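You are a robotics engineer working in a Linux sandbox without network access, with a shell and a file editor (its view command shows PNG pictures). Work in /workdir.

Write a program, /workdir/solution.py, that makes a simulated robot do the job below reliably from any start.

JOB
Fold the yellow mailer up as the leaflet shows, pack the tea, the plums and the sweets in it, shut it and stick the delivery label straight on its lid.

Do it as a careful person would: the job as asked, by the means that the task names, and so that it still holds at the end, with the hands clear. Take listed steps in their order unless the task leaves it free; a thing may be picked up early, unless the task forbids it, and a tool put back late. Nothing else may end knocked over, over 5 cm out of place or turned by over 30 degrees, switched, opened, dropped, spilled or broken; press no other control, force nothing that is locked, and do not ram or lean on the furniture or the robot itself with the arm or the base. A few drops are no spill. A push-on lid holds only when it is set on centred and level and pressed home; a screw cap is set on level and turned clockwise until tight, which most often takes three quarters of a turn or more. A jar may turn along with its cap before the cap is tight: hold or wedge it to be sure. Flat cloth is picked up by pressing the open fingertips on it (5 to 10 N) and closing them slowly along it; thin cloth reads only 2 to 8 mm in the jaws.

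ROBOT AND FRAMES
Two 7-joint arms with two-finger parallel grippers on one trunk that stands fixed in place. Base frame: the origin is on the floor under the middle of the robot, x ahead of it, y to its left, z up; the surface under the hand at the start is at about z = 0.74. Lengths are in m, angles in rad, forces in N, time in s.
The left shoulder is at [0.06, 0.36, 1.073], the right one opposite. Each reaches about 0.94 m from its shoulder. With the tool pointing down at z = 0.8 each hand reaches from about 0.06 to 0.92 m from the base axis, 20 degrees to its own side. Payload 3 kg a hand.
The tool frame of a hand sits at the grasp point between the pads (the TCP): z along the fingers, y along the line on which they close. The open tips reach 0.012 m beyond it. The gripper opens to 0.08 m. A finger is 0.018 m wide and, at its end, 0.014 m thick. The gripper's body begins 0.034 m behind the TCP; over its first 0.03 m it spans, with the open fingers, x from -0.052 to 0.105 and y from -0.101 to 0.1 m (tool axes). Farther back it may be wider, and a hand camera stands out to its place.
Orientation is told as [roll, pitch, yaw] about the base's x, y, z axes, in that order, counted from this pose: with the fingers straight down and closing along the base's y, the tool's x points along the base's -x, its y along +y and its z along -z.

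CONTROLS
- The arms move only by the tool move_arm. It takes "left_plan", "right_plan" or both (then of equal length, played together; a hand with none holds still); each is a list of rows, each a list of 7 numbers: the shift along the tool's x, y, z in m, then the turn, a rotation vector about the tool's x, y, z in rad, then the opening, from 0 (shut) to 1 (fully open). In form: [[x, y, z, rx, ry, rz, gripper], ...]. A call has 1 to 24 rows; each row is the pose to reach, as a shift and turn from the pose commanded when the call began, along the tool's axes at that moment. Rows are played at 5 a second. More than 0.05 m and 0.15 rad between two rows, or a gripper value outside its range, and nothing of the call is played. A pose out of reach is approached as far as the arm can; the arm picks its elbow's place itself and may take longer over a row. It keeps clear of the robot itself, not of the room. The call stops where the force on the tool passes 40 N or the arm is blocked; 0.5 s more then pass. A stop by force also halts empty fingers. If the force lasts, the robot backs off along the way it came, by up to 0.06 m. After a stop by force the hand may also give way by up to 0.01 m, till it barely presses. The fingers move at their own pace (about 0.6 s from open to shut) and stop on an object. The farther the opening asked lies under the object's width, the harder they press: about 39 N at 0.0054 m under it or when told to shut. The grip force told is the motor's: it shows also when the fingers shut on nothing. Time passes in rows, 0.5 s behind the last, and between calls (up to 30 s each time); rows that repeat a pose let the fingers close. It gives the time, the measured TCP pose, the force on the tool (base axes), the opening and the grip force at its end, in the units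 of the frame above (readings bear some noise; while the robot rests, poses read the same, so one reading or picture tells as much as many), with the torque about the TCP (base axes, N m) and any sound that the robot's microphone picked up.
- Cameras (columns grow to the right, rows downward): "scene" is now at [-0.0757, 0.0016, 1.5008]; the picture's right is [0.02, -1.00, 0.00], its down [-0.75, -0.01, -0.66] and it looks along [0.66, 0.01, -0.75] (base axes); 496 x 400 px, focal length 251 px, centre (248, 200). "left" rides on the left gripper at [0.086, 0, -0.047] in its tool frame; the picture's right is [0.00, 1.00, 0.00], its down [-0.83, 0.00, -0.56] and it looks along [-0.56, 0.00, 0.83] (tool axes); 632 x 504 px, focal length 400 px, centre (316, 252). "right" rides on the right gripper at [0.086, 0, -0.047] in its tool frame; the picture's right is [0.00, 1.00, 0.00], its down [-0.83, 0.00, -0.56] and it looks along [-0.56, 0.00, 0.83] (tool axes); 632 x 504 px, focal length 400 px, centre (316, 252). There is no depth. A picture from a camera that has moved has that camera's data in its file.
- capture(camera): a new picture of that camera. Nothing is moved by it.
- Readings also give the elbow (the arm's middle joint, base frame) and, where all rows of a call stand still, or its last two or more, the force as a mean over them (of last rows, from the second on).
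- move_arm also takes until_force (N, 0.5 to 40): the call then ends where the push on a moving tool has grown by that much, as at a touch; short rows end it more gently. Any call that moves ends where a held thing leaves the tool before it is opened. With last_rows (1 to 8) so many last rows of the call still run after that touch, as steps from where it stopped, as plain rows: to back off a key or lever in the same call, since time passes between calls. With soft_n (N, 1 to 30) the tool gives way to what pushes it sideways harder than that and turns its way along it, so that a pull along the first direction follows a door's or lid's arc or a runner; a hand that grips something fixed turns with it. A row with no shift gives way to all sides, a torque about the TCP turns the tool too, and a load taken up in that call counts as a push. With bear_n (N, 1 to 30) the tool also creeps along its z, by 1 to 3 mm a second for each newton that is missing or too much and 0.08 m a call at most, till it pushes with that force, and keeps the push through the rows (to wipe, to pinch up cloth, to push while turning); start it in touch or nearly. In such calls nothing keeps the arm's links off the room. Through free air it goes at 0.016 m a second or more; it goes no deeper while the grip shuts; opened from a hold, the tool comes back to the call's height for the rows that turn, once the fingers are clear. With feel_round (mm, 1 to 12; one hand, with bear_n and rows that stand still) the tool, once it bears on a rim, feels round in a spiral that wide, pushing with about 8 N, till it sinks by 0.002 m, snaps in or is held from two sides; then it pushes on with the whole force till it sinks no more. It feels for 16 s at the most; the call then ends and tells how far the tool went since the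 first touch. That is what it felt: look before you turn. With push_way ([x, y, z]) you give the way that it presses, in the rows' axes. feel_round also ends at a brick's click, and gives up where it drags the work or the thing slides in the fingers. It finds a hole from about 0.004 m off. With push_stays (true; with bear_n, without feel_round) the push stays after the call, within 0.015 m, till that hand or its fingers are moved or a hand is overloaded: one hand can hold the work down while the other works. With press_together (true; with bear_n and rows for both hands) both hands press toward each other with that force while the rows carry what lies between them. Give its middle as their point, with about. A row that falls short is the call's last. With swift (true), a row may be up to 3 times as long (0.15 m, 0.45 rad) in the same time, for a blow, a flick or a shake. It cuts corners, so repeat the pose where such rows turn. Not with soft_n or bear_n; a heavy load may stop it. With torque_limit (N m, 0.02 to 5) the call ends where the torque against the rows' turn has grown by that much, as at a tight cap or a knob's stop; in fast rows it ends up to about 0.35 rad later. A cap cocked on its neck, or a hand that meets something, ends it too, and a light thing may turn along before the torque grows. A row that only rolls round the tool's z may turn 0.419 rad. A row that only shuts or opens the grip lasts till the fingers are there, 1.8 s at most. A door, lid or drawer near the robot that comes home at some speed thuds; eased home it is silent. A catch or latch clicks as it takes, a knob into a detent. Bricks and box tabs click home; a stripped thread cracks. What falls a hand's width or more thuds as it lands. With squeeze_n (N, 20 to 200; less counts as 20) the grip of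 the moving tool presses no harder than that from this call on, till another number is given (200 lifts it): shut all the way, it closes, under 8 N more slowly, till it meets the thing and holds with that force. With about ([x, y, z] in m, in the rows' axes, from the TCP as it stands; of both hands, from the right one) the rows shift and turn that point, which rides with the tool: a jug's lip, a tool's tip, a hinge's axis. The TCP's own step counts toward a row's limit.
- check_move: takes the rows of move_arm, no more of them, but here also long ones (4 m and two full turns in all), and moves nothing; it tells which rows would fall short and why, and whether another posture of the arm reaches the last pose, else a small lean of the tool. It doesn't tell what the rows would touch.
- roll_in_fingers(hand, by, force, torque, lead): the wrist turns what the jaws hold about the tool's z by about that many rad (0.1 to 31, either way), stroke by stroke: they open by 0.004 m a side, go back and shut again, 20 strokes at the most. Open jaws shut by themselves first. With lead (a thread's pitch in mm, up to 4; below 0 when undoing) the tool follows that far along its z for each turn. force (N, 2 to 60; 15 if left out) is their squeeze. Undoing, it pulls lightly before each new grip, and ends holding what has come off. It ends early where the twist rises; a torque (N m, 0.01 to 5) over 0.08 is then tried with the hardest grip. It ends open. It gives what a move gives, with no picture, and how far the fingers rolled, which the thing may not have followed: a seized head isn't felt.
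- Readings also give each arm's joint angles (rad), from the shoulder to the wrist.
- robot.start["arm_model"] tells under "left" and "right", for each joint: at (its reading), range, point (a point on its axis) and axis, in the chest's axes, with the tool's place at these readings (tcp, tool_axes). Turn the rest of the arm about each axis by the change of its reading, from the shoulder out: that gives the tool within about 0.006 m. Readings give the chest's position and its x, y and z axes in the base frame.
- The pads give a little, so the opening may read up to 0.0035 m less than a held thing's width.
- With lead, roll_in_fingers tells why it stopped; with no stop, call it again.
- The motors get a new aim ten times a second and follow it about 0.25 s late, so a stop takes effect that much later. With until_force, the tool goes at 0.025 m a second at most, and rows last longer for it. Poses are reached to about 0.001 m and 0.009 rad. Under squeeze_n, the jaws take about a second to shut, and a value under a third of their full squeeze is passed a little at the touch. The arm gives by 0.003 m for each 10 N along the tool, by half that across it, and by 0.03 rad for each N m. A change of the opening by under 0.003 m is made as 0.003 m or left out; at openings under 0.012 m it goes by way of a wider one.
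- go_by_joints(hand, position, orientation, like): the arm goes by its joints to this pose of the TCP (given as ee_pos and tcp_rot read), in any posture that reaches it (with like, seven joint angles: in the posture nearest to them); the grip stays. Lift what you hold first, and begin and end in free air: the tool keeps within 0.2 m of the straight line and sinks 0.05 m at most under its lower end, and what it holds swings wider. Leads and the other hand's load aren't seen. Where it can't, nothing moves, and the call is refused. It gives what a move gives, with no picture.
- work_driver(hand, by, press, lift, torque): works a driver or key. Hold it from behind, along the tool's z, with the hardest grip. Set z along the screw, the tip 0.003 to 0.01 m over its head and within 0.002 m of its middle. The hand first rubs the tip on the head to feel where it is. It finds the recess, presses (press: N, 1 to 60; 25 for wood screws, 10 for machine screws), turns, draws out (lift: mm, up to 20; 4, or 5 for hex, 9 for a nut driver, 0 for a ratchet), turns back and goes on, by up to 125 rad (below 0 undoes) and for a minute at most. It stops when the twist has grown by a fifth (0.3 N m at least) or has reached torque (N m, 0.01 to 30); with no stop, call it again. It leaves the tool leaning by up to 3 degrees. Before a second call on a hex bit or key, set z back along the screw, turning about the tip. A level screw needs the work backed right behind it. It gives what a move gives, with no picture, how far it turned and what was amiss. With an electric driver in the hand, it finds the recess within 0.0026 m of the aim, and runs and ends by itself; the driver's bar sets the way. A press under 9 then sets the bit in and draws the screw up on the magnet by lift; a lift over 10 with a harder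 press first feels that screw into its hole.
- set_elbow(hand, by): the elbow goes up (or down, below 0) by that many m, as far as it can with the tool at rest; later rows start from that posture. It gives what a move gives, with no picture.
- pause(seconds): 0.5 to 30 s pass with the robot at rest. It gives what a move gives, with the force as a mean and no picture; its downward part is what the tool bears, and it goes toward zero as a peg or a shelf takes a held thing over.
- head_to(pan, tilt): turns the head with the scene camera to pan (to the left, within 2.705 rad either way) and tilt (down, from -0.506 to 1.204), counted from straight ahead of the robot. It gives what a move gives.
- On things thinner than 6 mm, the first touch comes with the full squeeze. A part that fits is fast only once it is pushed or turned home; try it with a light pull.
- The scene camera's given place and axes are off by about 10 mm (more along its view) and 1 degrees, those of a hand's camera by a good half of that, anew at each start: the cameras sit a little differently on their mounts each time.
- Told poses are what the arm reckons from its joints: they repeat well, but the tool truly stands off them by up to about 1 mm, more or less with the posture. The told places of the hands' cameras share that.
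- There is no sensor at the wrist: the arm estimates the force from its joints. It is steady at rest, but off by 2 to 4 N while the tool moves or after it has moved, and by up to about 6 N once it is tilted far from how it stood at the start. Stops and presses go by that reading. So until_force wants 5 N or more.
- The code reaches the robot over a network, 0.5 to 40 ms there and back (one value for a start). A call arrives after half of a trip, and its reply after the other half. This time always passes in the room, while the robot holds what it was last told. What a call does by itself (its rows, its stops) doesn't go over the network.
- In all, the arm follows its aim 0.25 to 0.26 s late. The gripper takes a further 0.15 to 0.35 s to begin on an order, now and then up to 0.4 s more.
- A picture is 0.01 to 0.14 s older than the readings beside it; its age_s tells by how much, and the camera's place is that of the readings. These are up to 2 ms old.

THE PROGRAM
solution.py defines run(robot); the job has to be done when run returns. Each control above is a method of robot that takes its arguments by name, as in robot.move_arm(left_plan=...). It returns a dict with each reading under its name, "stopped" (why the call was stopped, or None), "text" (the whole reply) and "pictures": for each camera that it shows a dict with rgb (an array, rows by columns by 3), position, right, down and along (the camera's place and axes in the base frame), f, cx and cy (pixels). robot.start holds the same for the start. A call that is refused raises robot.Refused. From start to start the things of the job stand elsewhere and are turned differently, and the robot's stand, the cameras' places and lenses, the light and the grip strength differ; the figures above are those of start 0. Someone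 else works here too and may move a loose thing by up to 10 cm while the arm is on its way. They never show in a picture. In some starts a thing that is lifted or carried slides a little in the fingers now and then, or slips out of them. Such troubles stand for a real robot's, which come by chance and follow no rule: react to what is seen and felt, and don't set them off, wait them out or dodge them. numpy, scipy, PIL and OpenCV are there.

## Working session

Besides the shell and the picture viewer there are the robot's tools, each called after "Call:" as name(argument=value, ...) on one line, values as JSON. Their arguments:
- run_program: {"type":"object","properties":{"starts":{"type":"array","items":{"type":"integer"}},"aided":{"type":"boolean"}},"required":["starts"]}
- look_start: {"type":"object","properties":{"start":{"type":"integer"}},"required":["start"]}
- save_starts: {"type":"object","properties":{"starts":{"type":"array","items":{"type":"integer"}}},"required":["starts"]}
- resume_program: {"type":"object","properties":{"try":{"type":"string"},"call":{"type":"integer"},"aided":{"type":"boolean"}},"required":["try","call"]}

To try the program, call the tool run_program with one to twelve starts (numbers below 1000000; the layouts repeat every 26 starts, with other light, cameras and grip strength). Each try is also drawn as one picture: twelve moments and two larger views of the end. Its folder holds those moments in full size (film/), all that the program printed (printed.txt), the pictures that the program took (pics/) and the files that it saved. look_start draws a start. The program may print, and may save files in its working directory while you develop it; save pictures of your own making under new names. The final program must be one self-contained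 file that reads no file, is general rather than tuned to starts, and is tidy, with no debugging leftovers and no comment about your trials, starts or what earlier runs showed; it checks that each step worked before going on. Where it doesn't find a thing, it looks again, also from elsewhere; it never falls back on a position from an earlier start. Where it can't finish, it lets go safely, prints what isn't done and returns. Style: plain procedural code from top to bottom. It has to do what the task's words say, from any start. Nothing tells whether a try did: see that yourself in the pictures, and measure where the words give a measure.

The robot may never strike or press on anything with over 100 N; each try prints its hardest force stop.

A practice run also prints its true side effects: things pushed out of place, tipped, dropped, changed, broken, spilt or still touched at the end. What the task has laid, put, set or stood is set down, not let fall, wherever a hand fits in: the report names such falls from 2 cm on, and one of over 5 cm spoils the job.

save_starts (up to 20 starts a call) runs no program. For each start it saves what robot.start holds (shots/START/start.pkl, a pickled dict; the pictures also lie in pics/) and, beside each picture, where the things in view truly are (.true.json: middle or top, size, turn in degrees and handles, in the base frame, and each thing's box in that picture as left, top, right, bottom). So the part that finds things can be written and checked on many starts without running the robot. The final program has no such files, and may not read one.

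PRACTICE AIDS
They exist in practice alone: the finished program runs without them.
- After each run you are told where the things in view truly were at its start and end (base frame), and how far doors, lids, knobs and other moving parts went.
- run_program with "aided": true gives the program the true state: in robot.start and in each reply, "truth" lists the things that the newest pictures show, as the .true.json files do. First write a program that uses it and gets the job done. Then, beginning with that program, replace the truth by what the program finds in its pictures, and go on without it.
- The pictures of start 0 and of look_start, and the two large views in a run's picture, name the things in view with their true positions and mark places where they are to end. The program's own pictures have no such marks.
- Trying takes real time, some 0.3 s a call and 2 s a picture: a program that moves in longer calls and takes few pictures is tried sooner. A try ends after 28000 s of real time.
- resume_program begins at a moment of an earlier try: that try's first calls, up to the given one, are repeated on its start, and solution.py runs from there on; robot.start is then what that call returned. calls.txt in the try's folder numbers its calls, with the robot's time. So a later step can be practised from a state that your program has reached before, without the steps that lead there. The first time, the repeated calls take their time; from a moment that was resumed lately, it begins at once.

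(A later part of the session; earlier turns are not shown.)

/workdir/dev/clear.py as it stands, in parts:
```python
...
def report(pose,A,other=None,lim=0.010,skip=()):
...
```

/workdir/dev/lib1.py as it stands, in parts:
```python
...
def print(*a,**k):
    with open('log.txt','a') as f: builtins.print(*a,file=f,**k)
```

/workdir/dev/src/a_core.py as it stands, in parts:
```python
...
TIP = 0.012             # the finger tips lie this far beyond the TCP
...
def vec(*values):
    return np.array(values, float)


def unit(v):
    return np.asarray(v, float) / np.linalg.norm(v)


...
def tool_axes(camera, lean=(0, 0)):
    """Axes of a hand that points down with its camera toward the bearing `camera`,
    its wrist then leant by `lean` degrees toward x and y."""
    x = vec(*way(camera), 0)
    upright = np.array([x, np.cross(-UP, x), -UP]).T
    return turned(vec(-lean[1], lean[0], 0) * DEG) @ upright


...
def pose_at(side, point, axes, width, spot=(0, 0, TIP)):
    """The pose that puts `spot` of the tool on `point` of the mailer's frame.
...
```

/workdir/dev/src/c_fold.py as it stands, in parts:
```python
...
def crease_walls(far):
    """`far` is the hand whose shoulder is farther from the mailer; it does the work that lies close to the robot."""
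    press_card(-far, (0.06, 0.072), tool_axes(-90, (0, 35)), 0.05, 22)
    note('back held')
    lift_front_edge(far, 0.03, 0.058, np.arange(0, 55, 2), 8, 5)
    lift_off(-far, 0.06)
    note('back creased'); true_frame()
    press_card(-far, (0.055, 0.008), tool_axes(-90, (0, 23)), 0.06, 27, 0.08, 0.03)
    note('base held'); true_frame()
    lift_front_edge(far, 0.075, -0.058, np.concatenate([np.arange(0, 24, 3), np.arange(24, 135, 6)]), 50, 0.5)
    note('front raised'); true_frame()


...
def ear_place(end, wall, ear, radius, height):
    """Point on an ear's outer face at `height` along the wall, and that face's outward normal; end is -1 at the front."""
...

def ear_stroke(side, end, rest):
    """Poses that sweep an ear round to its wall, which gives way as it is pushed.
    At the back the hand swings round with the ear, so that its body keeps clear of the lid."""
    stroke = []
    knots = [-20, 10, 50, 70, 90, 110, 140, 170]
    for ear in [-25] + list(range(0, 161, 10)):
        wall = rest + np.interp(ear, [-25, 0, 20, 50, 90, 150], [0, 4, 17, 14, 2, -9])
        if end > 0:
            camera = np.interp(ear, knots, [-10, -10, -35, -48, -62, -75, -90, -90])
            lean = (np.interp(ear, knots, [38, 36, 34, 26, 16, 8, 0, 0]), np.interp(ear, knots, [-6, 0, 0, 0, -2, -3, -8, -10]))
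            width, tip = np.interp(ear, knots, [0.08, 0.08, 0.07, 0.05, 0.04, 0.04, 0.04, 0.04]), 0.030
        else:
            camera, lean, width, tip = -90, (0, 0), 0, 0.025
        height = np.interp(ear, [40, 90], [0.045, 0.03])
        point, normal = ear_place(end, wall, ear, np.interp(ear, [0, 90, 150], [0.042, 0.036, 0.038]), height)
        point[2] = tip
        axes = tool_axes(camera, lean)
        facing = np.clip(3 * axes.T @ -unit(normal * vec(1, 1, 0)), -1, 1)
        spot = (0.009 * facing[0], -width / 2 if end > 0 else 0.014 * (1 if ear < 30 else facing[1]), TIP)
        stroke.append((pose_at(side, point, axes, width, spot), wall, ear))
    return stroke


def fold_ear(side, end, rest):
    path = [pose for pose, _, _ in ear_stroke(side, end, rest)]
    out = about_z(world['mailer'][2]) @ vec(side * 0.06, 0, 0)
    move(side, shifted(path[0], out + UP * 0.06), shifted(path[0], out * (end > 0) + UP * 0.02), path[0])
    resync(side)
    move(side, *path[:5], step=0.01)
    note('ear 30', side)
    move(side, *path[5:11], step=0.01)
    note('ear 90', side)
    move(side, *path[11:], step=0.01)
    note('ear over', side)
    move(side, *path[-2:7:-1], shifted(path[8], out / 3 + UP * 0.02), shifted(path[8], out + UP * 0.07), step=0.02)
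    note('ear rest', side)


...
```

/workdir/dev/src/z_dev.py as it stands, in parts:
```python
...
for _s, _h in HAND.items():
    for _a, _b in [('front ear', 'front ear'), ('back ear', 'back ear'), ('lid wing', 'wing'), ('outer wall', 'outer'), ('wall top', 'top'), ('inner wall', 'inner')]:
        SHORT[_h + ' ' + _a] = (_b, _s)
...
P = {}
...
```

```bash
cd /workdir
python3 - <<'E'
s=open('dev/src/c_fold.py').read()
a=s.index('def ear_stroke'); b=s.index('def fold_ear')
s=s[:a]+'''def ear_stroke(side, end, rest):
    """Poses that sweep an ear round to its wall, which gives way as it is pushed.
    At the back the hand swings round with the ear, so that its body keeps clear of the lid."""
    stroke = []
    knots = [-20, 10, 50, 70, 90, 110, 140, 170]
    for ear in [-25] + list(range(0, 161, 10)):
        wall = rest + np.interp(ear, [-25, 0, 20, 50, 90, 150], [0, 4, 14, 12, 4, P.get('give', -4)])
        if end > 0:
            camera = np.interp(ear, knots, [-10, -10, -35, -48, -62, -75, -90, -90])
            lean = (np.interp(ear, knots, [38, 36, 34, 26, 16, 8, 0, 0]), np.interp(ear, knots, [-6, 0, 0, 0, -2, -3, -8, -10]))
            width, tip = np.interp(ear, knots, [0.08, 0.08, 0.07, 0.05, 0.04, 0.04, 0.04, 0.04]), 0.028
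        else:
            camera, lean = 0, (0, -8)
            width, tip = np.interp(ear, [30, 80], [0.04, 0.022]), np.interp(ear, [40, 80], [0.020, 0.026])
        height = np.interp(ear, [40, 90], [0.04, 0.03])
        point, normal = ear_place(end, wall, ear, np.interp(ear, [0, 90, 150], [0.042, 0.036, 0.038]), height)
        point[2] = tip
        axes = tool_axes(camera, lean)
        facing = np.clip(3 * axes.T @ -unit(normal * vec(1, 1, 0)), -1, 1)
        spot = (0.009 * facing[0], -width / 2 if end > 0 else width / 2 + 0.014 * max(0, facing[1]), TIP)
        stroke.append((pose_at(side, point, axes, width, spot), wall, ear))
    return stroke


'''+s[b:]
s=s.replace("np.arange(24, 135, 6)]), 50, 0.5)","np.arange(24, 135, 6)]), 55, 12)")
open('dev/src/c_fold.py','w').write(s)
E
cat > /tmp/c1.py <<'E'
exec(open('/workdir/dev/clear.py').read())
for end in (1,-1):
  for pose,wall,ear in ear_stroke(1,end,72):
    A={'back':wall if end>0 else 68,'front':wall if end<0 else 72,('back ear',1):max(ear,0) if end>0 else 85,('front ear',1):max(ear,0) if end<0 else 0}
    print(end,ear,round(wall),report(pose,A,None,0.008))
E
python3 /tmp/c1.py
```

```text
1 -25 72 
1 0 76 f-/Rbe -1
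1 10 81 f-/Rbe 1
1 20 86 f-/Rbe 1
1 30 85 f-/Rbe 0
1 40 85 f-/Rbe 0
1 50 84 f-/Rbe 0
1 60 82 f-/Rbe 1
1 70 80 f-/Rbe 1
1 80 78 f-/Rbe 1
1 90 76 f-/Rbe 0
1 100 75 cam/Rfe 8; f-/Rbe -0
1 110 73 cam/front 7; f-/Rbe -1
1 120 72 cam/front 6; cam/Rfe 8; f-/Rbe -1
1 130 71 cam/front 6; f-/Rbe -1
1 140 69 cam/front 8; f-/Rbe -1
1 150 68 block/lid 8; f-/Rbe -0
1 160 68 block/lid 3; f-/Rbe -0
-1 -25 72 
-1 0 76 body/Rfe 8; f+/Rfe 3
-1 10 81 body/Rfe 6; f+/Rfe 3
-1 20 86 body/Rfe 6; f+/Rfe 2
-1 30 85 body/Rfe 5; f+/Rfe 2
-1 40 85 body/Rfe 4; f+/Rfe 2
-1 50 84 body/Rfe 4; f+/Rfe 2
-1 60 82 body/front 6; body/Rfe 4; f+/Rfe 1
-1 70 80 body/front 2; body/Rfe 5; f+/Rfe 1; f-/Rfe 6
-1 80 78 body/front 4; body/Rfe 6; f+/Rfe 1; f-/Rfe 2; f-/Rbe 6
-1 90 76 body/front 5; body/Rfe 6; f+/Rfe 0; f-/Rfe 1; f-/Rbe 6
-1 100 75 body/front 5; body/Rfe 6; f+/Rfe -1; f-/Rbe 1
-1 110 73 body/front 5; body/lid 5; body/Rfe 6; body/Rwin 5; f+/Rfe -1; f-/Rbe -0
-1 120 72 body/front 6; body/lid 8; body/Rfe 6; body/Rwin 8; f+/Rfe -1; f-/Rbe 2
-1 130 71 body/front 6; body/Rfe 7; f+/Rfe -1
-1 140 69 body/front 7; body/Rfe 8; f+/Rfe -1
-1 150 68 f+/Rfe -1
-1 160 68 f+/Rfe -1
```

```bash
cd /workdir && ls dev dev/src && cat dev/src/a_core.py dev/src/b_model.py
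```

```text
dev:
arm.py
build.sh
c_fold_old.py
clear.py
ik.py
lib0.py
lib1.py
logs.sh
mont.py
r1.py
r2.py
rect.py
res.sh
src

dev/src:
a_core.py
b_model.py
c_fold.py
z_dev.py
"""Folds the yellow mailer, packs the three cartons in it, shuts it and labels it."""
import re

import cv2
import numpy as np
from scipy.optimize import least_squares
from scipy.spatial.transform import Rotation

DEG = np.pi / 180
TABLE = 0.74            # nominal height of the table top
TIP = 0.012             # the finger tips lie this far beyond the TCP
FULL = 0.08             # widest opening
GIVE = 0.0004           # the arm gives this far for each newton
UP = np.array([0.0, 0.0, 1.0])
TOOL_DOWN = np.diag([-1.0, 1.0, -1.0])
HAND = {1: 'right', -1: 'left'}     # a side is +1 (right) or -1 (left)

world = {}              # the robot, its last reading, the hands' aims and what is known of the scene


class Failed(Exception):
    """A step did not work."""


# ---------------------------------------------------------------- geometry

def vec(*values):
    return np.array(values, float)


def unit(v):
    return np.asarray(v, float) / np.linalg.norm(v)


def turned(rotvec):
    return Rotation.from_rotvec(rotvec).as_matrix()


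def turn_of(matrix):
    return Rotation.from_matrix(matrix).as_rotvec()


def about_z(angle):
    return turned([0, 0, angle])


def way(degrees):
    return vec(np.cos(degrees * DEG), np.sin(degrees * DEG))


def wrap(angle, period=2 * np.pi):
    return (angle + period / 2) % period - period / 2


def tool_axes(camera, lean=(0, 0)):
    """Axes of a hand that points down with its camera toward the bearing `camera`,
    its wrist then leant by `lean` degrees toward x and y."""
    x = vec(*way(camera), 0)
    upright = np.array([x, np.cross(-UP, x), -UP]).T
    return turned(vec(-lean[1], lean[0], 0) * DEG) @ upright


def in_base(point):
    """Base coordinates of a point of the mailer's frame."""
    x, y, yaw = world['mailer']
    return vec(x, y, world['table']) + about_z(yaw) @ np.asarray(point, float)


def in_mailer(point):
    x, y, yaw = world['mailer']
    return about_z(-yaw) @ (np.asarray(point, float) - vec(x, y, world['table']))


def pose_at(side, point, axes, width, spot=(0, 0, TIP)):
    """The pose that puts `spot` of the tool on `point` of the mailer's frame.
    All is given as for the right hand and is mirrored for the left."""
    mirror = vec(side, 1, 1)
    position = (np.asarray(point, float) - axes @ np.asarray(spot, float)) * mirror
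    axes = axes * mirror[:, None] * vec(1, side, 1)
    return in_base(position), about_z(world['mailer'][2]) @ axes, width


def spot_now(side, spot=(0, 0, TIP)):
    """Where `spot` of the tool stands in the mailer's frame, mirrored as in pose_at."""
    position, axes, _ = measured(side)
    return in_mailer(position + axes @ (vec(*spot) * vec(1, side, 1))) * vec(side, 1, 1)


def shifted(pose, shift=(0, 0, 0), width=None):
    return pose[0] + np.asarray(shift, float), pose[1], pose[2] if width is None else width


# ---------------------------------------------------------------- motion

def reading(side, name):
    return world['reading'][HAND[side] + '_' + name]


def measured(side):
    axes = Rotation.from_euler('xyz', reading(side, 'tcp_rot')).as_matrix() @ TOOL_DOWN
    return np.array(reading(side, 'ee_pos')), axes, reading(side, 'opening')


def force_on(side):
    """The force on the tool in the mailer's frame, mirrored as in pose_at."""
    return about_z(-world['mailer'][2]) @ reading(side, 'force') * vec(side, 1, 1)


def aim(side):
    return world['aim'][side]


def resync(side):
    """Takes the measured pose as the commanded one; true in free air and after a stop."""
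    world['aim'][side] = measured(side)[:2] + (aim(side)[2],)


def split(start, path, step, turn, ease):
    """Cuts a path of poses into rows; with `ease` the last rows grow shorter."""
    rows = []
    for index, end in enumerate(path):
        shift, rotvec = end[0] - start[0], turn_of(end[1] @ start[1].T)
        count = max(np.linalg.norm(shift) / step, np.linalg.norm(rotvec) / turn)
        parts = list(np.arange(1, max(1, np.ceil(count - 1e-6)) + 1))
        if ease and index == len(path) - 1 and np.linalg.norm(shift) / len(parts) > 0.012:
            parts[-1:] = [parts[-1] - 0.45, parts[-1] - 0.13, parts[-1]]
        for part in np.array(parts) / parts[-1]:
            rows.append((start[0] + shift * part, turned(rotvec * part) @ start[1], end[2]))
        start = end
    return rows


def plan_rows(start, rows):
    return [[float(v) for v in (*(start[1].T @ (position - start[0])), *turn_of(start[1].T @ axes),
                                np.clip(width / FULL, 0, 1))] for position, axes, width in rows]


def note_reply(reply):
    world['reading'] = reply
    world['heard'] += str(reply.get('heard') or '')


def move_both(paths, step=0.045, turn=0.14, ease=True, **options):
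    """Moves the hands along their paths. Returns why they stopped, or None."""
    rows = {side: split(aim(side), path, step, turn, ease) for side, path in paths.items()}
    count = max(len(r) for r in rows.values())
    rows = {side: r + r[-1:] * (count - len(r)) for side, r in rows.items()}
    done = 0
    while done < count:
        batch = {side: r[done:done + 24] for side, r in rows.items()}
        plans = {HAND[side] + '_plan': plan_rows(aim(side), r) for side, r in batch.items()}
        note_reply(world['robot'].move_arm(**plans, **options))
        stop = world['reading']['stopped']
        for side, r in batch.items():
            world['aim'][side] = r[-1]
        if stop:
            for side in paths:
                resync(side)
            row = re.search(r'row (\d+)', stop)
            if 'left the tool' not in stop or not row:
                return stop
            done += int(row.group(1))
            rest = {side: r[min(done, count - 1):] for side, r in rows.items()}
            return move_both(rest, step * 1.2, turn, False, **options)
        for side in paths:
            if np.linalg.norm(measured(side)[0] - aim(side)[0]) > 0.025:
                resync(side)
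                return 'the %s hand fell short' % HAND[side]
        done += 24
    return None


def move(side, *path, **options):
    """Moves one hand along a path on which nothing should stop it."""
    stop = move_both({side: path}, **options)
    if stop:
        raise Failed(stop)


def feel(side, pose, force=6, step=0.0008):
    """Creeps toward a pose and tells whether the hand met something."""
    return move_both({side: [pose]}, step=step, ease=False, until_force=force) is not None


def set_width(side, width, **options):
    move(side, shifted(aim(side), width=width), **options)


def wait(seconds):
    note_reply(world['robot'].pause(seconds=seconds))


def bear_down(side, force, rows=8):
    """Presses straight down and keeps the push while the other hand works."""
    push = [float(v) for v in aim(side)[1].T @ -UP]
    stop = move_both({side: [aim(side)] * rows}, bear_n=force, push_way=push, push_stays=True)
    resync(side)
    if stop:
        raise Failed(stop)


def lift_off(side, height=0.03):
    """Takes a pressing hand up into free air."""
    resync(side)
    move_both({side: [shifted(aim(side), UP * 0.012), shifted(aim(side), UP * height)]}, step=0.012)
    resync(side)


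# ---------------------------------------------------------------- the mailer
# Its frame: origin under the middle of the base, x along the length to the right, y toward the lid.
# A panel is (parent, a point on its crease, the way it extends, outline on the flat blank).

HALF_CARD = 0.0015


def strip(half_width, y0, y1):
    return [(-half_width, y0), (half_width, y0), (half_width, y1), (-half_width, y1)]


def both_halves(points):
    return points + [(-x, y) for x, y in points[::-1]]


def mailer_panels():
    corner = [(0.0605 + 0.022 * np.cos(a), 0.263 + 0.022 * np.sin(a)) for a in np.linspace(0, np.pi / 2, 5)]
    ear = [(0.095, 0.061), (0.144, 0.061), (0.1475, 0.065), (0.1475, 0.1005), (0.1235, 0.1145), (0.095, 0.1165)]
    wing = [(0.0875, 0.121), (0.0985, 0.123), (0.1095, 0.130), (0.1215, 0.143), (0.139, 0.169),
            (0.139, 0.206), (0.0875, 0.224)]
    inner = [(0.166, 0.055), (0.2245, 0.052), (0.2245, 0.042), (0.2275, 0.040), (0.2275, 0.021), (0.2245, 0.019)]
    panels = {
        'base': (None, (0, 0), (0, 0), strip(0.098, -0.058, 0.058)),
        'front': ('base', (0, -0.058), (0, -1),
                  both_halves([(0.095, -0.058), (0.095, -0.119), (0.010, -0.119), (0.006, -0.110)])),
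        'back': ('base', (0, 0.058), (0, 1), strip(0.095, 0.058, 0.118)),
        'lid': ('back', (0, 0.118), (0, 1), strip(0.0875, 0.118, 0.230)),
        'tuck': ('lid', (0, 0.230), (0, 1), both_halves([(0.0825, 0.230)] + corner)),
    }
    for side in HAND:
        for name, parent, crease, outline in [
                ('front ear', 'front', 0.095, [(x, -y) for x, y in ear]),
                ('back ear', 'back', 0.095, ear),
                ('wing', 'lid', 0.0875, wing),
                ('outer', 'base', 0.098, [(0.098, -0.059), (0.159, -0.059), (0.159, 0.059), (0.098, 0.059)]),
                ('top', ('outer', side), 0.159, [(0.159, -0.057), (0.166, -0.055), (0.166, 0.055), (0.159, 0.057)]),
                ('inner', ('top', side), 0.166, inner + [(x, -y) for x, y in inner[::-1]])]:
            panels[name, side] = (parent, (side * crease, 0), (side, 0), [(side * x, y) for x, y in outline])
    return panels


PANELS = mailer_panels()


def panel_places(angles):
    """For each panel the turn and shift that take it from the flat blank to its folded place."""
    places = {'base': (np.eye(3), np.zeros(3))}
    for name, (parent, crease, outward, _) in PANELS.items():
        if parent:
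            fold = turned(vec(outward[1], -outward[0], 0) * angles.get(name, 0) * DEG)
            hinge = vec(*crease, HALF_CARD)
            axes, shift = places[parent]
            places[name] = axes @ fold, shift + axes @ (hinge - fold @ hinge)
    return places
```

```bash
cd /workdir && cat dev/src/c_fold.py dev/src/z_dev.py dev/r1.py dev/build.sh dev/logs.sh
```

```text
# ---------------------------------------------------------------- folding
# Poses are written for the right hand on the right half and mirrored by `side`.

def rest_pose(side):
    return pose_at(side, (0.24, -0.04, 0.16), tool_axes(-90), 0.05)


def press_card(side, point, axes, width=FULL, force=25, hover=0.10, slow=0.025):
    """Pins the card to the table with both finger tips."""
    x, y = point
    move(side, pose_at(side, (x, y, hover), axes, width), pose_at(side, (x, y, slow), axes, width))
    resync(side)
    move(side, pose_at(side, (x, y, 0.012), axes, width), step=0.004)
    if not feel(side, pose_at(side, (x, y, -0.003), axes, width), step=0.001):
        raise Failed('the card was not felt')
    bear_down(side, force)


def drag_mailer(goal):
    """Slides the flat blank toward `goal` under the finger tips of both hands."""
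    start = world['mailer']
    change = vec(*(goal - start)[:2], wrap(goal[2] - start[2]))
    line = way(-90 - (start[2] + change[2] / 2) / DEG)
    axes = {side: tool_axes(-90 * side, (8, -10 * side)) for side in HAND}

    def tips(side, part):
        place = start + change * part
        return vec(*place[:2], 0) + about_z(place[2]) @ vec(*(vec(0, 0.015) + side * 0.11 * line), 0)

    def above(side, height):
        return tips(side, 0) + UP * (world['table'] + TIP + height), axes[side], 0

    move_both({side: [above(side, 0.09), above(side, 0.02)] for side in HAND})
    for side in HAND:
        resync(side)
        move(side, above(side, 0.010), step=0.005)
        if not feel(side, above(side, -0.002)):
            raise Failed('the blank was not felt')
    low = {side: aim(side)[0] - UP * 0.0028 - tips(side, 0) for side in HAND}
    count = int(max(np.linalg.norm(tips(side, 1.15) - tips(side, 0)) for side in HAND) / 0.006) + 2
    move_both({side: [(low[side] + tips(side, part), axes[side], 0) for part in [0, 0, *np.linspace(0, 1.15, count)]]
               for side in HAND}, ease=False)
    move_both({side: [shifted(aim(side), UP * 0.01), shifted(aim(side), UP * 0.09)] for side in HAND})


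def press_flap(side):
    press_card(side, (0.18, 0), tool_axes(0, (18, 0)))


def pinch_front_wall(side, angle, x=0.06):
    """Holds the mailer by its front wall, which then stands at `angle`."""
    axes = turned(vec(90 - angle, 0, 0) * DEG) @ tool_axes(0, (15, 0))
    grip = vec(x, -0.058, HALF_CARD) + 0.036 * vec(0, -way(angle)[0], way(angle)[1])
    move(side, pose_at(side, grip - axes[:, 2] * 0.08, axes, 0.06), pose_at(side, grip - axes[:, 2] * 0.035, axes, 0.06))
    resync(side)
    move(side, pose_at(side, grip, axes, 0.06), step=0.01)
    set_width(side, 0, squeeze_n=60)


def let_go(side, width=0.04, height=0.06):
    set_width(side, width)
    move(side, shifted(aim(side), -aim(side)[1][:, 2] * height), step=0.02)
    resync(side)


def lift_front_edge(side, x, crease, angles, spare, dwell):
    """A pad gets under the overhanging front edge and carries it round the crease at y = `crease`."""
    reach = 0.119 + crease

    def at(angle, gap=0.0):
        lean = np.interp(angle, [0, 15, 55, 75], [22, 28, 28, 15])
        width = np.interp(angle, [45, 80], [FULL, 0.03])
        slope = max(angle, 90 - lean)
        edge = vec(0, crease, HALF_CARD) + reach * vec(0, -way(angle)[0], way(angle)[1])
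        edge -= HALF_CARD * vec(0, way(angle)[1], way(angle)[0])
        tip = edge + 0.014 * vec(0, way(slope)[0], -way(slope)[1]) - gap * vec(0, *way(lean))
        return pose_at(side, tip + vec(x, 0, 0), tool_axes(0, (8, -lean)), width, (0, width / 2, TIP))

    start = at(angles[0], 0.008)
    move(side, shifted(start, UP * 0.10), shifted(start, -start[1][:, 2] * 0.03))
    resync(side)
    move(side, start, at(angles[0]), step=0.006)
    for chunk in np.array_split(angles, 3):
        move(side, *[at(angle) for angle in chunk], ease=False)
        note('edge %d' % chunk[-1], side)
    wait(dwell)
    back = [at(angle) for angle in angles[::-1] if angle > spare]
    move(side, *back, at(spare, 0.01), shifted(at(spare, 0.02), UP * 0.04), step=0.015, ease=False)
    resync(side)


def wing_stroke(side, rest, top):
    """Poses in which the right hand's rear pad carries the lid wing round the back crease."""
    stroke = []
    for angle in np.concatenate([np.arange(rest, rest + 24, 3), np.arange(rest + 24, top + 1, 4)]):
        bent = {'back': angle, 'lid': 7 * min(1, (angle - rest) / 24)}
        axes, shift = panel_places(bent)['wing', 1]
        edge, slope = axes @ vec(0.108, 0.217, 0) + shift, angle + bent['lid']
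        ramp = np.interp(slope, [35, 60], [20, 0])
        lean = np.interp(slope, [15, 60, 100], [12, 25, 35])
        bearing = np.interp(slope, [35, 80], [71, 90])
        tool = tool_axes(bearing - 90, ramp * way(bearing) + vec(lean, 0))
        point = edge - 0.018 * vec(0, *way(max(slope, 90 - ramp)))
        width = np.interp(slope, [45, 90], [FULL, 0.04])
        stroke.append((pose_at(side, point, tool, width, (0, -width / 2, TIP)), bent))
    return stroke


def sweep_wing(side, rest, top, dwell):
    path = [pose for pose, _ in wing_stroke(side, rest, top)]
    frame = about_z(world['mailer'][2])
    back, out = frame @ vec(side * 0.004, 0.012, 0), frame @ vec(side * 0.07, 0, 0)
    move(side, shifted(path[0], back + out + UP * 0.06), shifted(path[0], back + out))
    resync(side)
    move(side, shifted(path[0], back), path[0], step=0.01)
    for chunk in np.array_split(range(len(path)), 3):
        move(side, *[path[i] for i in chunk], ease=False)
        note('wing', side)
    wait(dwell)
    move(side, *path[-2:10:-2], shifted(path[11], back), shifted(path[11], back + out))
    resync(side)


def park(side):
    """Takes a hand up and out to its own side and unwinds its wrist."""
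    position, axes, width = aim(side)
    out = min(world['mailer'][1] * side - 0.30, -0.25) * side
    place = vec(0.48, out, world['table'] + 0.19)
    clear = position + UP * max(0, world['table'] + 0.13 - position[2])
    move_both({side: [(clear, axes, width), (place, axes, width)]})
    tool = Rotation.from_matrix(tool_axes(-135 * side) @ TOOL_DOWN).as_euler('xyz')
    note_reply(world['robot'].go_by_joints(hand=HAND[side], position=place.tolist(), orientation=tool.tolist(),
                                           like=[0.1 * side, 0.1, 0, 2.4, 0, 0.7, 0.8 * side]))
    resync(side)


def crease_walls(far):
    """`far` is the hand whose shoulder is farther from the mailer; it does the work that lies close to the robot."""
    press_card(-far, (0.06, 0.072), tool_axes(-90, (0, 35)), 0.05, 22)
    note('back held')
    lift_front_edge(far, 0.03, 0.058, np.arange(0, 55, 2), 8, 5)
    lift_off(-far, 0.06)
    note('back creased'); true_frame()
    press_card(-far, (0.055, 0.008), tool_axes(-90, (0, 23)), 0.06, 27, 0.08, 0.03)
    note('base held'); true_frame()
    lift_front_edge(far, 0.075, -0.058, np.concatenate([np.arange(0, 24, 3), np.arange(24, 135, 6)]), 55, 12)
    note('front raised'); true_frame()


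def slide_mailer(side, goal):
    """Slides the mailer to `goal` by the hand that grips it."""
    start, held = world['mailer'], aim(side)
    turn = about_z(wrap(goal[2] - start[2]))
    move(side, (vec(*goal[:2], 0) + turn @ (held[0] - vec(*start[:2], 0)) + UP * 0.001, turn @ held[1], 0), step=0.012)
    world['mailer'] = goal


def ear_place(end, wall, ear, radius, height):
    """Point on an ear's outer face at `height` along the wall, and that face's outward normal; end is -1 at the front."""
    up = vec(0, end * way(wall)[0], way(wall)[1])
    inward = vec(0, -end * way(wall)[1], way(wall)[0])
    along = vec(way(ear)[0], 0, 0) + inward * way(ear)[1]
    normal = vec(way(ear)[1], 0, 0) - inward * way(ear)[0]
    return vec(0.095, end * 0.058, HALF_CARD) + up * height + along * radius + normal * HALF_CARD, normal


def ear_stroke(side, end, rest):
    """Poses that sweep an ear round to its wall, which gives way as it is pushed.
    At the back the hand swings round with the ear, so that its body keeps clear of the lid."""
    stroke = []
    knots = [-20, 10, 50, 70, 90, 110, 140, 170]
    for ear in [-25] + list(range(0, 161, 10)):
        wall = rest + np.interp(ear, [-25, 0, 20, 50, 90, 150], [0, 4, 14, 12, 4, P.get('give', -4)])
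        if end > 0:
            camera = np.interp(ear, knots, [-10, -10, -35, -48, -62, -75, -90, -90])
            lean = (np.interp(ear, knots, [38, 36, 34, 26, 16, 8, 0, 0]), np.interp(ear, knots, [-6, 0, 0, 0, -2, -3, -8, -10]))
            width, tip = np.interp(ear, knots, [0.08, 0.08, 0.07, 0.05, 0.04, 0.04, 0.04, 0.04]), 0.028
        else:
            camera, lean = 0, (0, -8)
            width, tip = np.interp(ear, [30, 80], [0.04, 0.022]), np.interp(ear, [40, 80], [0.020, 0.026])
        height = np.interp(ear, [40, 90], [0.04, 0.03])
        point, normal = ear_place(end, wall, ear, np.interp(ear, [0, 90, 150], [0.042, 0.036, 0.038]), height)
        point[2] = tip
        axes = tool_axes(camera, lean)
        facing = np.clip(3 * axes.T @ -unit(normal * vec(1, 1, 0)), -1, 1)
        spot = (0.009 * facing[0], -width / 2 if end > 0 else width / 2 + 0.014 * max(0, facing[1]), TIP)
        stroke.append((pose_at(side, point, axes, width, spot), wall, ear))
    return stroke


def fold_ear(side, end, rest):
    path = [pose for pose, _, _ in ear_stroke(side, end, rest)]
    out = about_z(world['mailer'][2]) @ vec(side * 0.06, 0, 0)
    move(side, shifted(path[0], out + UP * 0.06), shifted(path[0], out * (end > 0) + UP * 0.02), path[0])
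    resync(side)
    move(side, *path[:5], step=0.01)
    note('ear 30', side)
    move(side, *path[5:11], step=0.01)
    note('ear 90', side)
    move(side, *path[11:], step=0.01)
    note('ear over', side)
    move(side, *path[-2:7:-1], shifted(path[8], out / 3 + UP * 0.02), shifted(path[8], out + UP * 0.07), step=0.02)
    note('ear rest', side)


def flap_pose(side, x, z, lean, width, back=0.0, y=-0.008):
    """The outer finger's pad, `back` from its tip, at (x, z); the fingers close across the side wall."""
    return pose_at(side, (x, y, z), tool_axes(-90, (lean, 0)), width, (0, -width / 2, TIP - back))


def turned_pose(pose, point, rotvec):
    """A pose turned about a line; both are given in the mailer's frame."""
    turn, centre = turned(about_z(world['mailer'][2]) @ rotvec), in_base(point)
    return centre + turn @ (pose[0] - centre), turn @ pose[1], pose[2]


def raise_side_wall(side, foot):
    """The other hand, which grips the front wall, tips the mailer about x = -`foot`, so that a pad gets under the flap.
    The flap is then carried up and its inner wall is bent inward."""
    def under(angle, gap=0.0):
        lean = np.interp(angle, [45, 85], [25, 5])
        x, z = vec(0.098, HALF_CARD) + 0.129 * way(angle) + HALF_CARD * way(angle - 90) - gap * way(180 - lean)
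        return flap_pose(side, x, z, lean, np.interp(angle, [40, 80], [FULL, 0.014]), np.interp(angle, [45, 85], [0.013, 0.028]), -0.03)

    def gripped(outer, inner):
        x, z = vec(0.098, HALF_CARD) + 0.061 * way(outer) + 0.007 * way((outer + inner) / 2) + 0.033 * way(inner)
        return pose_at(side, (x, -0.03, z), tool_axes(-90, (90 - inner, 0)), 0)

    level = aim(-side)
    move(-side, turned_pose(level, (-side * foot, 0, 0), vec(0, -side * 0.027 / (0.2275 + foot), 0)), step=0.004, turn=0.02)
    note('tipped', side)
    start = under(11, 0.010)
    move(side, shifted(start, UP * 0.09), shifted(start, -start[1][:, 2] * 0.03))
    resync(side)
    move(side, start, under(11), step=0.006)
    move(-side, shifted(level, -UP * 0.001), step=0.004, turn=0.02)
    note('under', side)
    move(side, *[under(angle) for angle in range(14, 45, 3)], ease=False)
    note('flap 44', side)
    move(side, *[under(angle) for angle in range(45, 86, 4)], gripped(85, 85), gripped(85, 85), ease=False)
    note('flap up', side)
    set_width(side, 0)
    move(side, *[gripped(85 - 50 * part, 85 + 25 * part) for part in np.linspace(0.1, 1, 10)], ease=False)
    note('bent', side)
    wait(3)
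    move(side, gripped(40, 95), gripped(42, 82), step=0.01, turn=0.08)
    let_go(side, 0.03, 0.05)
    note('flap rest', side)


def ear_hold_pose(side, height, width, x=0.102):
    """A hand lying nearly level, the sides of its finger tips on the top edges of both ears."""
    return pose_at(side, (x, 0, height), tool_axes(180, (78, 0)), width, (-0.009, 0, 0.003))


def draw_walls_upright(side):
    """Bears on the two ears of one side and shuts the fingers, which draws the front and back walls upright."""
    move(side, pose_at(side, (0.22, -0.03, 0.13), tool_axes(-90, (40, 0)), FULL), ear_hold_pose(side, 0.10, FULL, 0.2),
         ear_hold_pose(side, 0.075, FULL, 0.15))
    resync(side)
    move(side, ear_hold_pose(side, 0.074, FULL), step=0.015)
    note('B hover', side)
    if not feel(side, ear_hold_pose(side, 0.052, FULL), force=6, step=0.001):
        raise Failed('the ears were not felt')
    top = spot_now(side, (-0.009, 0, 0.003))[2]
    log('ear top', round(top, 4))
    note('B touch', side)
    for width in (0.07, 0.06, 0.05, 0.04, 0.032, 0.026):
        pose = ear_hold_pose(side, np.interp(width, [0.03, 0.05, 0.08], [0.058, top - 0.002, top]) - 0.005, width)
        move(side, pose, pose)
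        note('B %d' % (width * 1000), side)
    bear_down(side, 22)
    note('B hold', side)


def roll_side_wall(side):
    def corner(outer):
        x, z = vec(0.0995, HALF_CARD) + 0.063 * way(outer)
        return flap_pose(side, x, z, 40, 0.06, 0.012)

    move(side, flap_pose(side, 0.19, 0.10, 40, 0.06, 0.008), flap_pose(side, 0.165, 0.045, 40, 0.06, 0.008), step=0.03)
    resync(side)
    note('corner', side)
    move(side, *[corner(a) for a in (45, 55, 65, 75, 83, 89)], step=0.008)
    note('outer up', side)
    move(side, *[flap_pose(side, 0.1, 0.064, 40, 0.045, 0.012)] * 3, flap_pose(side, 0.1, 0.064, 20, 0.04, 0.012),
         flap_pose(side, 0.1, 0.064, 0, 0.04, 0.014), step=0.005, turn=0.07)
    note('t0', side)
    move(side, flap_pose(side, 0.1, 0.039, 0, 0.034), flap_pose(side, 0.1, 0.030, 0, 0.025), step=0.004)
    note('z30', side)
    move(side, flap_pose(side, 0.102, 0.026, 0, 0.018), flap_pose(side, 0.105, 0.024, 0, 0.018),
         flap_pose(side, 0.105, 0.018, 0, 0.018), step=0.0015)
    note('palm', side)
    move(side, flap_pose(side, 0.114, 0.018, 0, 0.018), step=0.001)
    note('out', side)
    move(side, flap_pose(side, 0.114, 0.007, 0, 0.018), step=0.001)
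    note('down', side)
    move(side, flap_pose(side, 0.104, 0.02, 0, 0.018), flap_pose(side, 0.104, 0.03, 0, 0.024), flap_pose(side, 0.107, 0.09, 0, 0.024), step=0.01)
    note('rolled', side)


# ---------------------------------------------------------------- dev harness
import builtins, os
np.set_printoptions(precision=4, suppress=True, linewidth=200)
SHORT = {'front wall': 'front', 'back wall': 'back', 'lid': 'lid', 'tuck flap': 'tuck'}
for _s, _h in HAND.items():
    for _a, _b in [('front ear', 'front ear'), ('back ear', 'back ear'), ('lid wing', 'wing'), ('outer wall', 'outer'), ('wall top', 'top'), ('inner wall', 'inner')]:
        SHORT[_h + ' ' + _a] = (_b, _s)
TRUE = {}
def log(*a):
    with open('log.txt', 'a') as f: builtins.print(*a, file=f)
def nm(k): return k if isinstance(k, str) else 'LR'[k[1] > 0] + ''.join(w[0] if ' ' in k[0] else w[:3] for w in k[0].split())
def take_truth(r):
    out = []
    for t in r.get('truth', []):
        n = t['name'].replace('yellow mailer ', '')
        TRUE[SHORT.get(n, n)] = t
        if 'now' in t and abs(t['now']) > 1.5: out.append(f"{nm(SHORT.get(n, n))}={t['now']:.0f}")
        if n == 'yellow mailer': out.insert(0, f"M{t['centre']}y{t['yaw']:.0f}t{t['tilt']}")
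    return ' '.join(out)
def note(tag, side=None, cam=None):
    if P.get('quiet'): return
    r = world['reading']
    fs = ' '.join(f"{HAND[s][0]}F{np.round(about_z(-world['mailer'][2]) @ reading(s, 'force')).astype(int).tolist()}w{reading(s, 'opening') * 1000:.0f}" + (f" e{np.round(reading(s, 'elbow'), 2).tolist()}" if P.get('elbow') else '') for s in (-1, 1))
    pic = world['robot'].capture(camera=cam or 'scene')
    log(f"t{r['t']:.0f} c{CALLS[0]} {tag}: {take_truth(pic)} | {fs} {world['heard']}"); world['heard'] = ''
def full(tag):
    for cam in ('left', 'right', 'scene'): take_truth(world['robot'].capture(camera=cam))
    log(f"t{world['reading']['t']:.0f} c{CALLS[0]} {tag}:", take_truth({'truth': list(TRUE.values())}), world['heard']); world['heard'] = ''
    t = TRUE['yellow mailer']; world['mailer'] = vec(t['centre'][0], t['centre'][1], t['yaw'] * DEG)
def true_frame():
    take_truth(world['robot'].capture(camera='scene'))
    t = TRUE['yellow mailer']; world['mailer'] = vec(t['centre'][0], t['centre'][1], t['yaw'] * DEG)
CALLS = [0]
class Counting:
    def __init__(self, robot): self.r = robot; self.start = robot.start; self.Refused = robot.Refused
    def __getattr__(self, n):
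        f = getattr(self.r, n)
        def g(**k):
            CALLS[0] += 1; r = f(**k)
            if r.get('stopped') and 'until_force' not in k: log('   STOP', CALLS[0], r['stopped'][:150])
            for l in r.get('text', '').split('\n'):
                if ('short' in l or 'reach' in l or 'block' in l) and n not in ('capture', 'set_elbow'): log('   TEXT', CALLS[0], l[:300])
            return r
        return g
def dev_init(robot, call=0):
    CALLS[0] = call
    world.update(robot=Counting(robot), reading=robot.start, heard='', table=TABLE, aim={})
    for s in HAND:
        p, R, w = measured(s); world['aim'][s] = (p, R, w if w > 0.011 else 0)
    take_truth(robot.start)
def variant(robot):
    P = np.array([[0.5622, 0.2962], [0.6199, 0.2059], [0.5531, 0.1758], [0.6185, 0.2164], [0.6262, 0.252], [0.4825, 0.2557]])
    return int(np.argmin(np.linalg.norm(P - robot.start['left_ee_pos'][:2], axis=1)))
P = {}
EDGES=[[0.602, 0.081, 0.283], [0.476, -0.002, 0.337], [0.528, -0.043, 0.324], [0.382, 0.125, 0.234], [0.381, 0.141, 0.28], [0.532, 0.042, 0.38], [0.479, 0.103, 0.292], [0.483, -0.07, 0.283], [0.391, -0.046, 0.288], [0.377, 0.015, 0.291], [0.539, 0.039, 0.278], [0.477, 0.037, 0.285], [0.612, -0.054, 0.335], [0.51, 0.083, 0.286], [0.586, -0.004, 0.339], [0.609, -0.11, 0.332], [0.401, 0.136, 0.292], [0.4, 0.154, 0.236], [0.451, -0.092, 0.236], [0.465, -0.028, 0.285], [0.565, -0.143, 0.382], [0.566, 0.152, 0.284], [0.46, 0.097, 0.232], [0.539, 0.122, 0.338], [0.565, -0.158, 0.391], [0.395, -0.03, 0.234]]
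def straighten(y=None):
    m = world['mailer']; E = np.array(EDGES); e = E[np.argmin(np.linalg.norm(E[:, :2] - m[:2], axis=1)), 2]; e = 0.235 + 0.05 * round((e - 0.235) / 0.05)
    t = vec(e + 0.119 - 0.020, m[1] if y is None else y, -90 * DEG)
    for _ in range(3):
        d = world['mailer'] - t
        if abs(d[0]) < 0.006 and abs(d[1]) < 0.02 and abs(d[2]) < 2.5 * DEG: break
        drag_mailer(t)
        note('dragged to %s' % t); true_frame()
def angles_now():
    for cam in ('left', 'right'): take_truth(world['robot'].capture(camera=cam))
    return {k: t['now'] for k, t in TRUE.items() if 'now' in t}
def s_walls():
    P['quiet'] = 1
    move_both({s: [pose_at(s, (0.24, -0.04, 0.16), about_z(-90 * DEG - world['mailer'][2]) @ tool_axes(0), 0)] for s in HAND})
    straighten()
    far = 1 if world['mailer'][1] > 0 else -1
    move_both({far: [pose_at(far, (0.08, -0.04, 0.12), tool_axes(0), FULL)], -far: [pose_at(-far, (0.15, 0.06, 0.12), tool_axes(-90), FULL)]})
    crease_walls(far)
    pinch_front_wall(far, 62, 0.075)
    lift_off(-far, 0.1); park(-far)
    slide_mailer(far, vec(0.48, -0.10, -90 * DEG))
    press_flap(-far)
    let_go(far); park(far)
    sweep_wing(far, 22, 130, 0.5)
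    P['quiet'] = 0
def s_ears1():
    far = -1
    move(far, pose_at(far, (0.22, 0.06, 0.12), tool_axes(0, (30, 0)), FULL))
    fold_ear(far, 1, 60)
    fold_ear(far, -1, 60)
    park(far); lift_off(-far); press_flap(far); park(-far)
def s_ears2():
    far = 1
    move(far, pose_at(far, (0.22, 0.06, 0.12), tool_axes(0, (30, 0)), FULL))
    fold_ear(far, 1, 60)
    fold_ear(far, -1, 60)
    park(far); lift_off(-far); park(-far)
def s_flap1():
    pinch_front_wall(-1, 60)
    raise_side_wall(1, 0.2275)
    let_go(-1); park(-1); park(1)
def s_roll1():
    draw_walls_upright(-1)
    roll_side_wall(1)
STAGES = [s_walls, s_ears1, s_ears2, s_flap1, s_roll1]
FIRST, LAST, CALL0 = 0, 5, 0
def run(robot):
    dev_init(robot, CALL0); true_frame()
    try:
        for f in STAGES[FIRST:LAST]:
            f(); full('END ' + f.__name__)
    except Failed as e:
        log('FAILED', e); full('fail')
#!/bin/bash
# usage: build.sh runfile
cd /workdir/dev/src; cat [a-y]_*.py z_dev.py "../$1" > /workdir/solution.py; python3 -c "import ast;ast.parse(open('/workdir/solution.py').read())"
#!/bin/bash
cd /workdir; n=$(ls runs | cut -d_ -f1 | sort -n | tail -1); for d in runs/${n}_*; do echo "== $d"; cut -c1-${W:-230} $d/log.txt | grep -Ev "${X:-^$}"; tail -4 $d/printed.txt | cut -c1-200; done
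```

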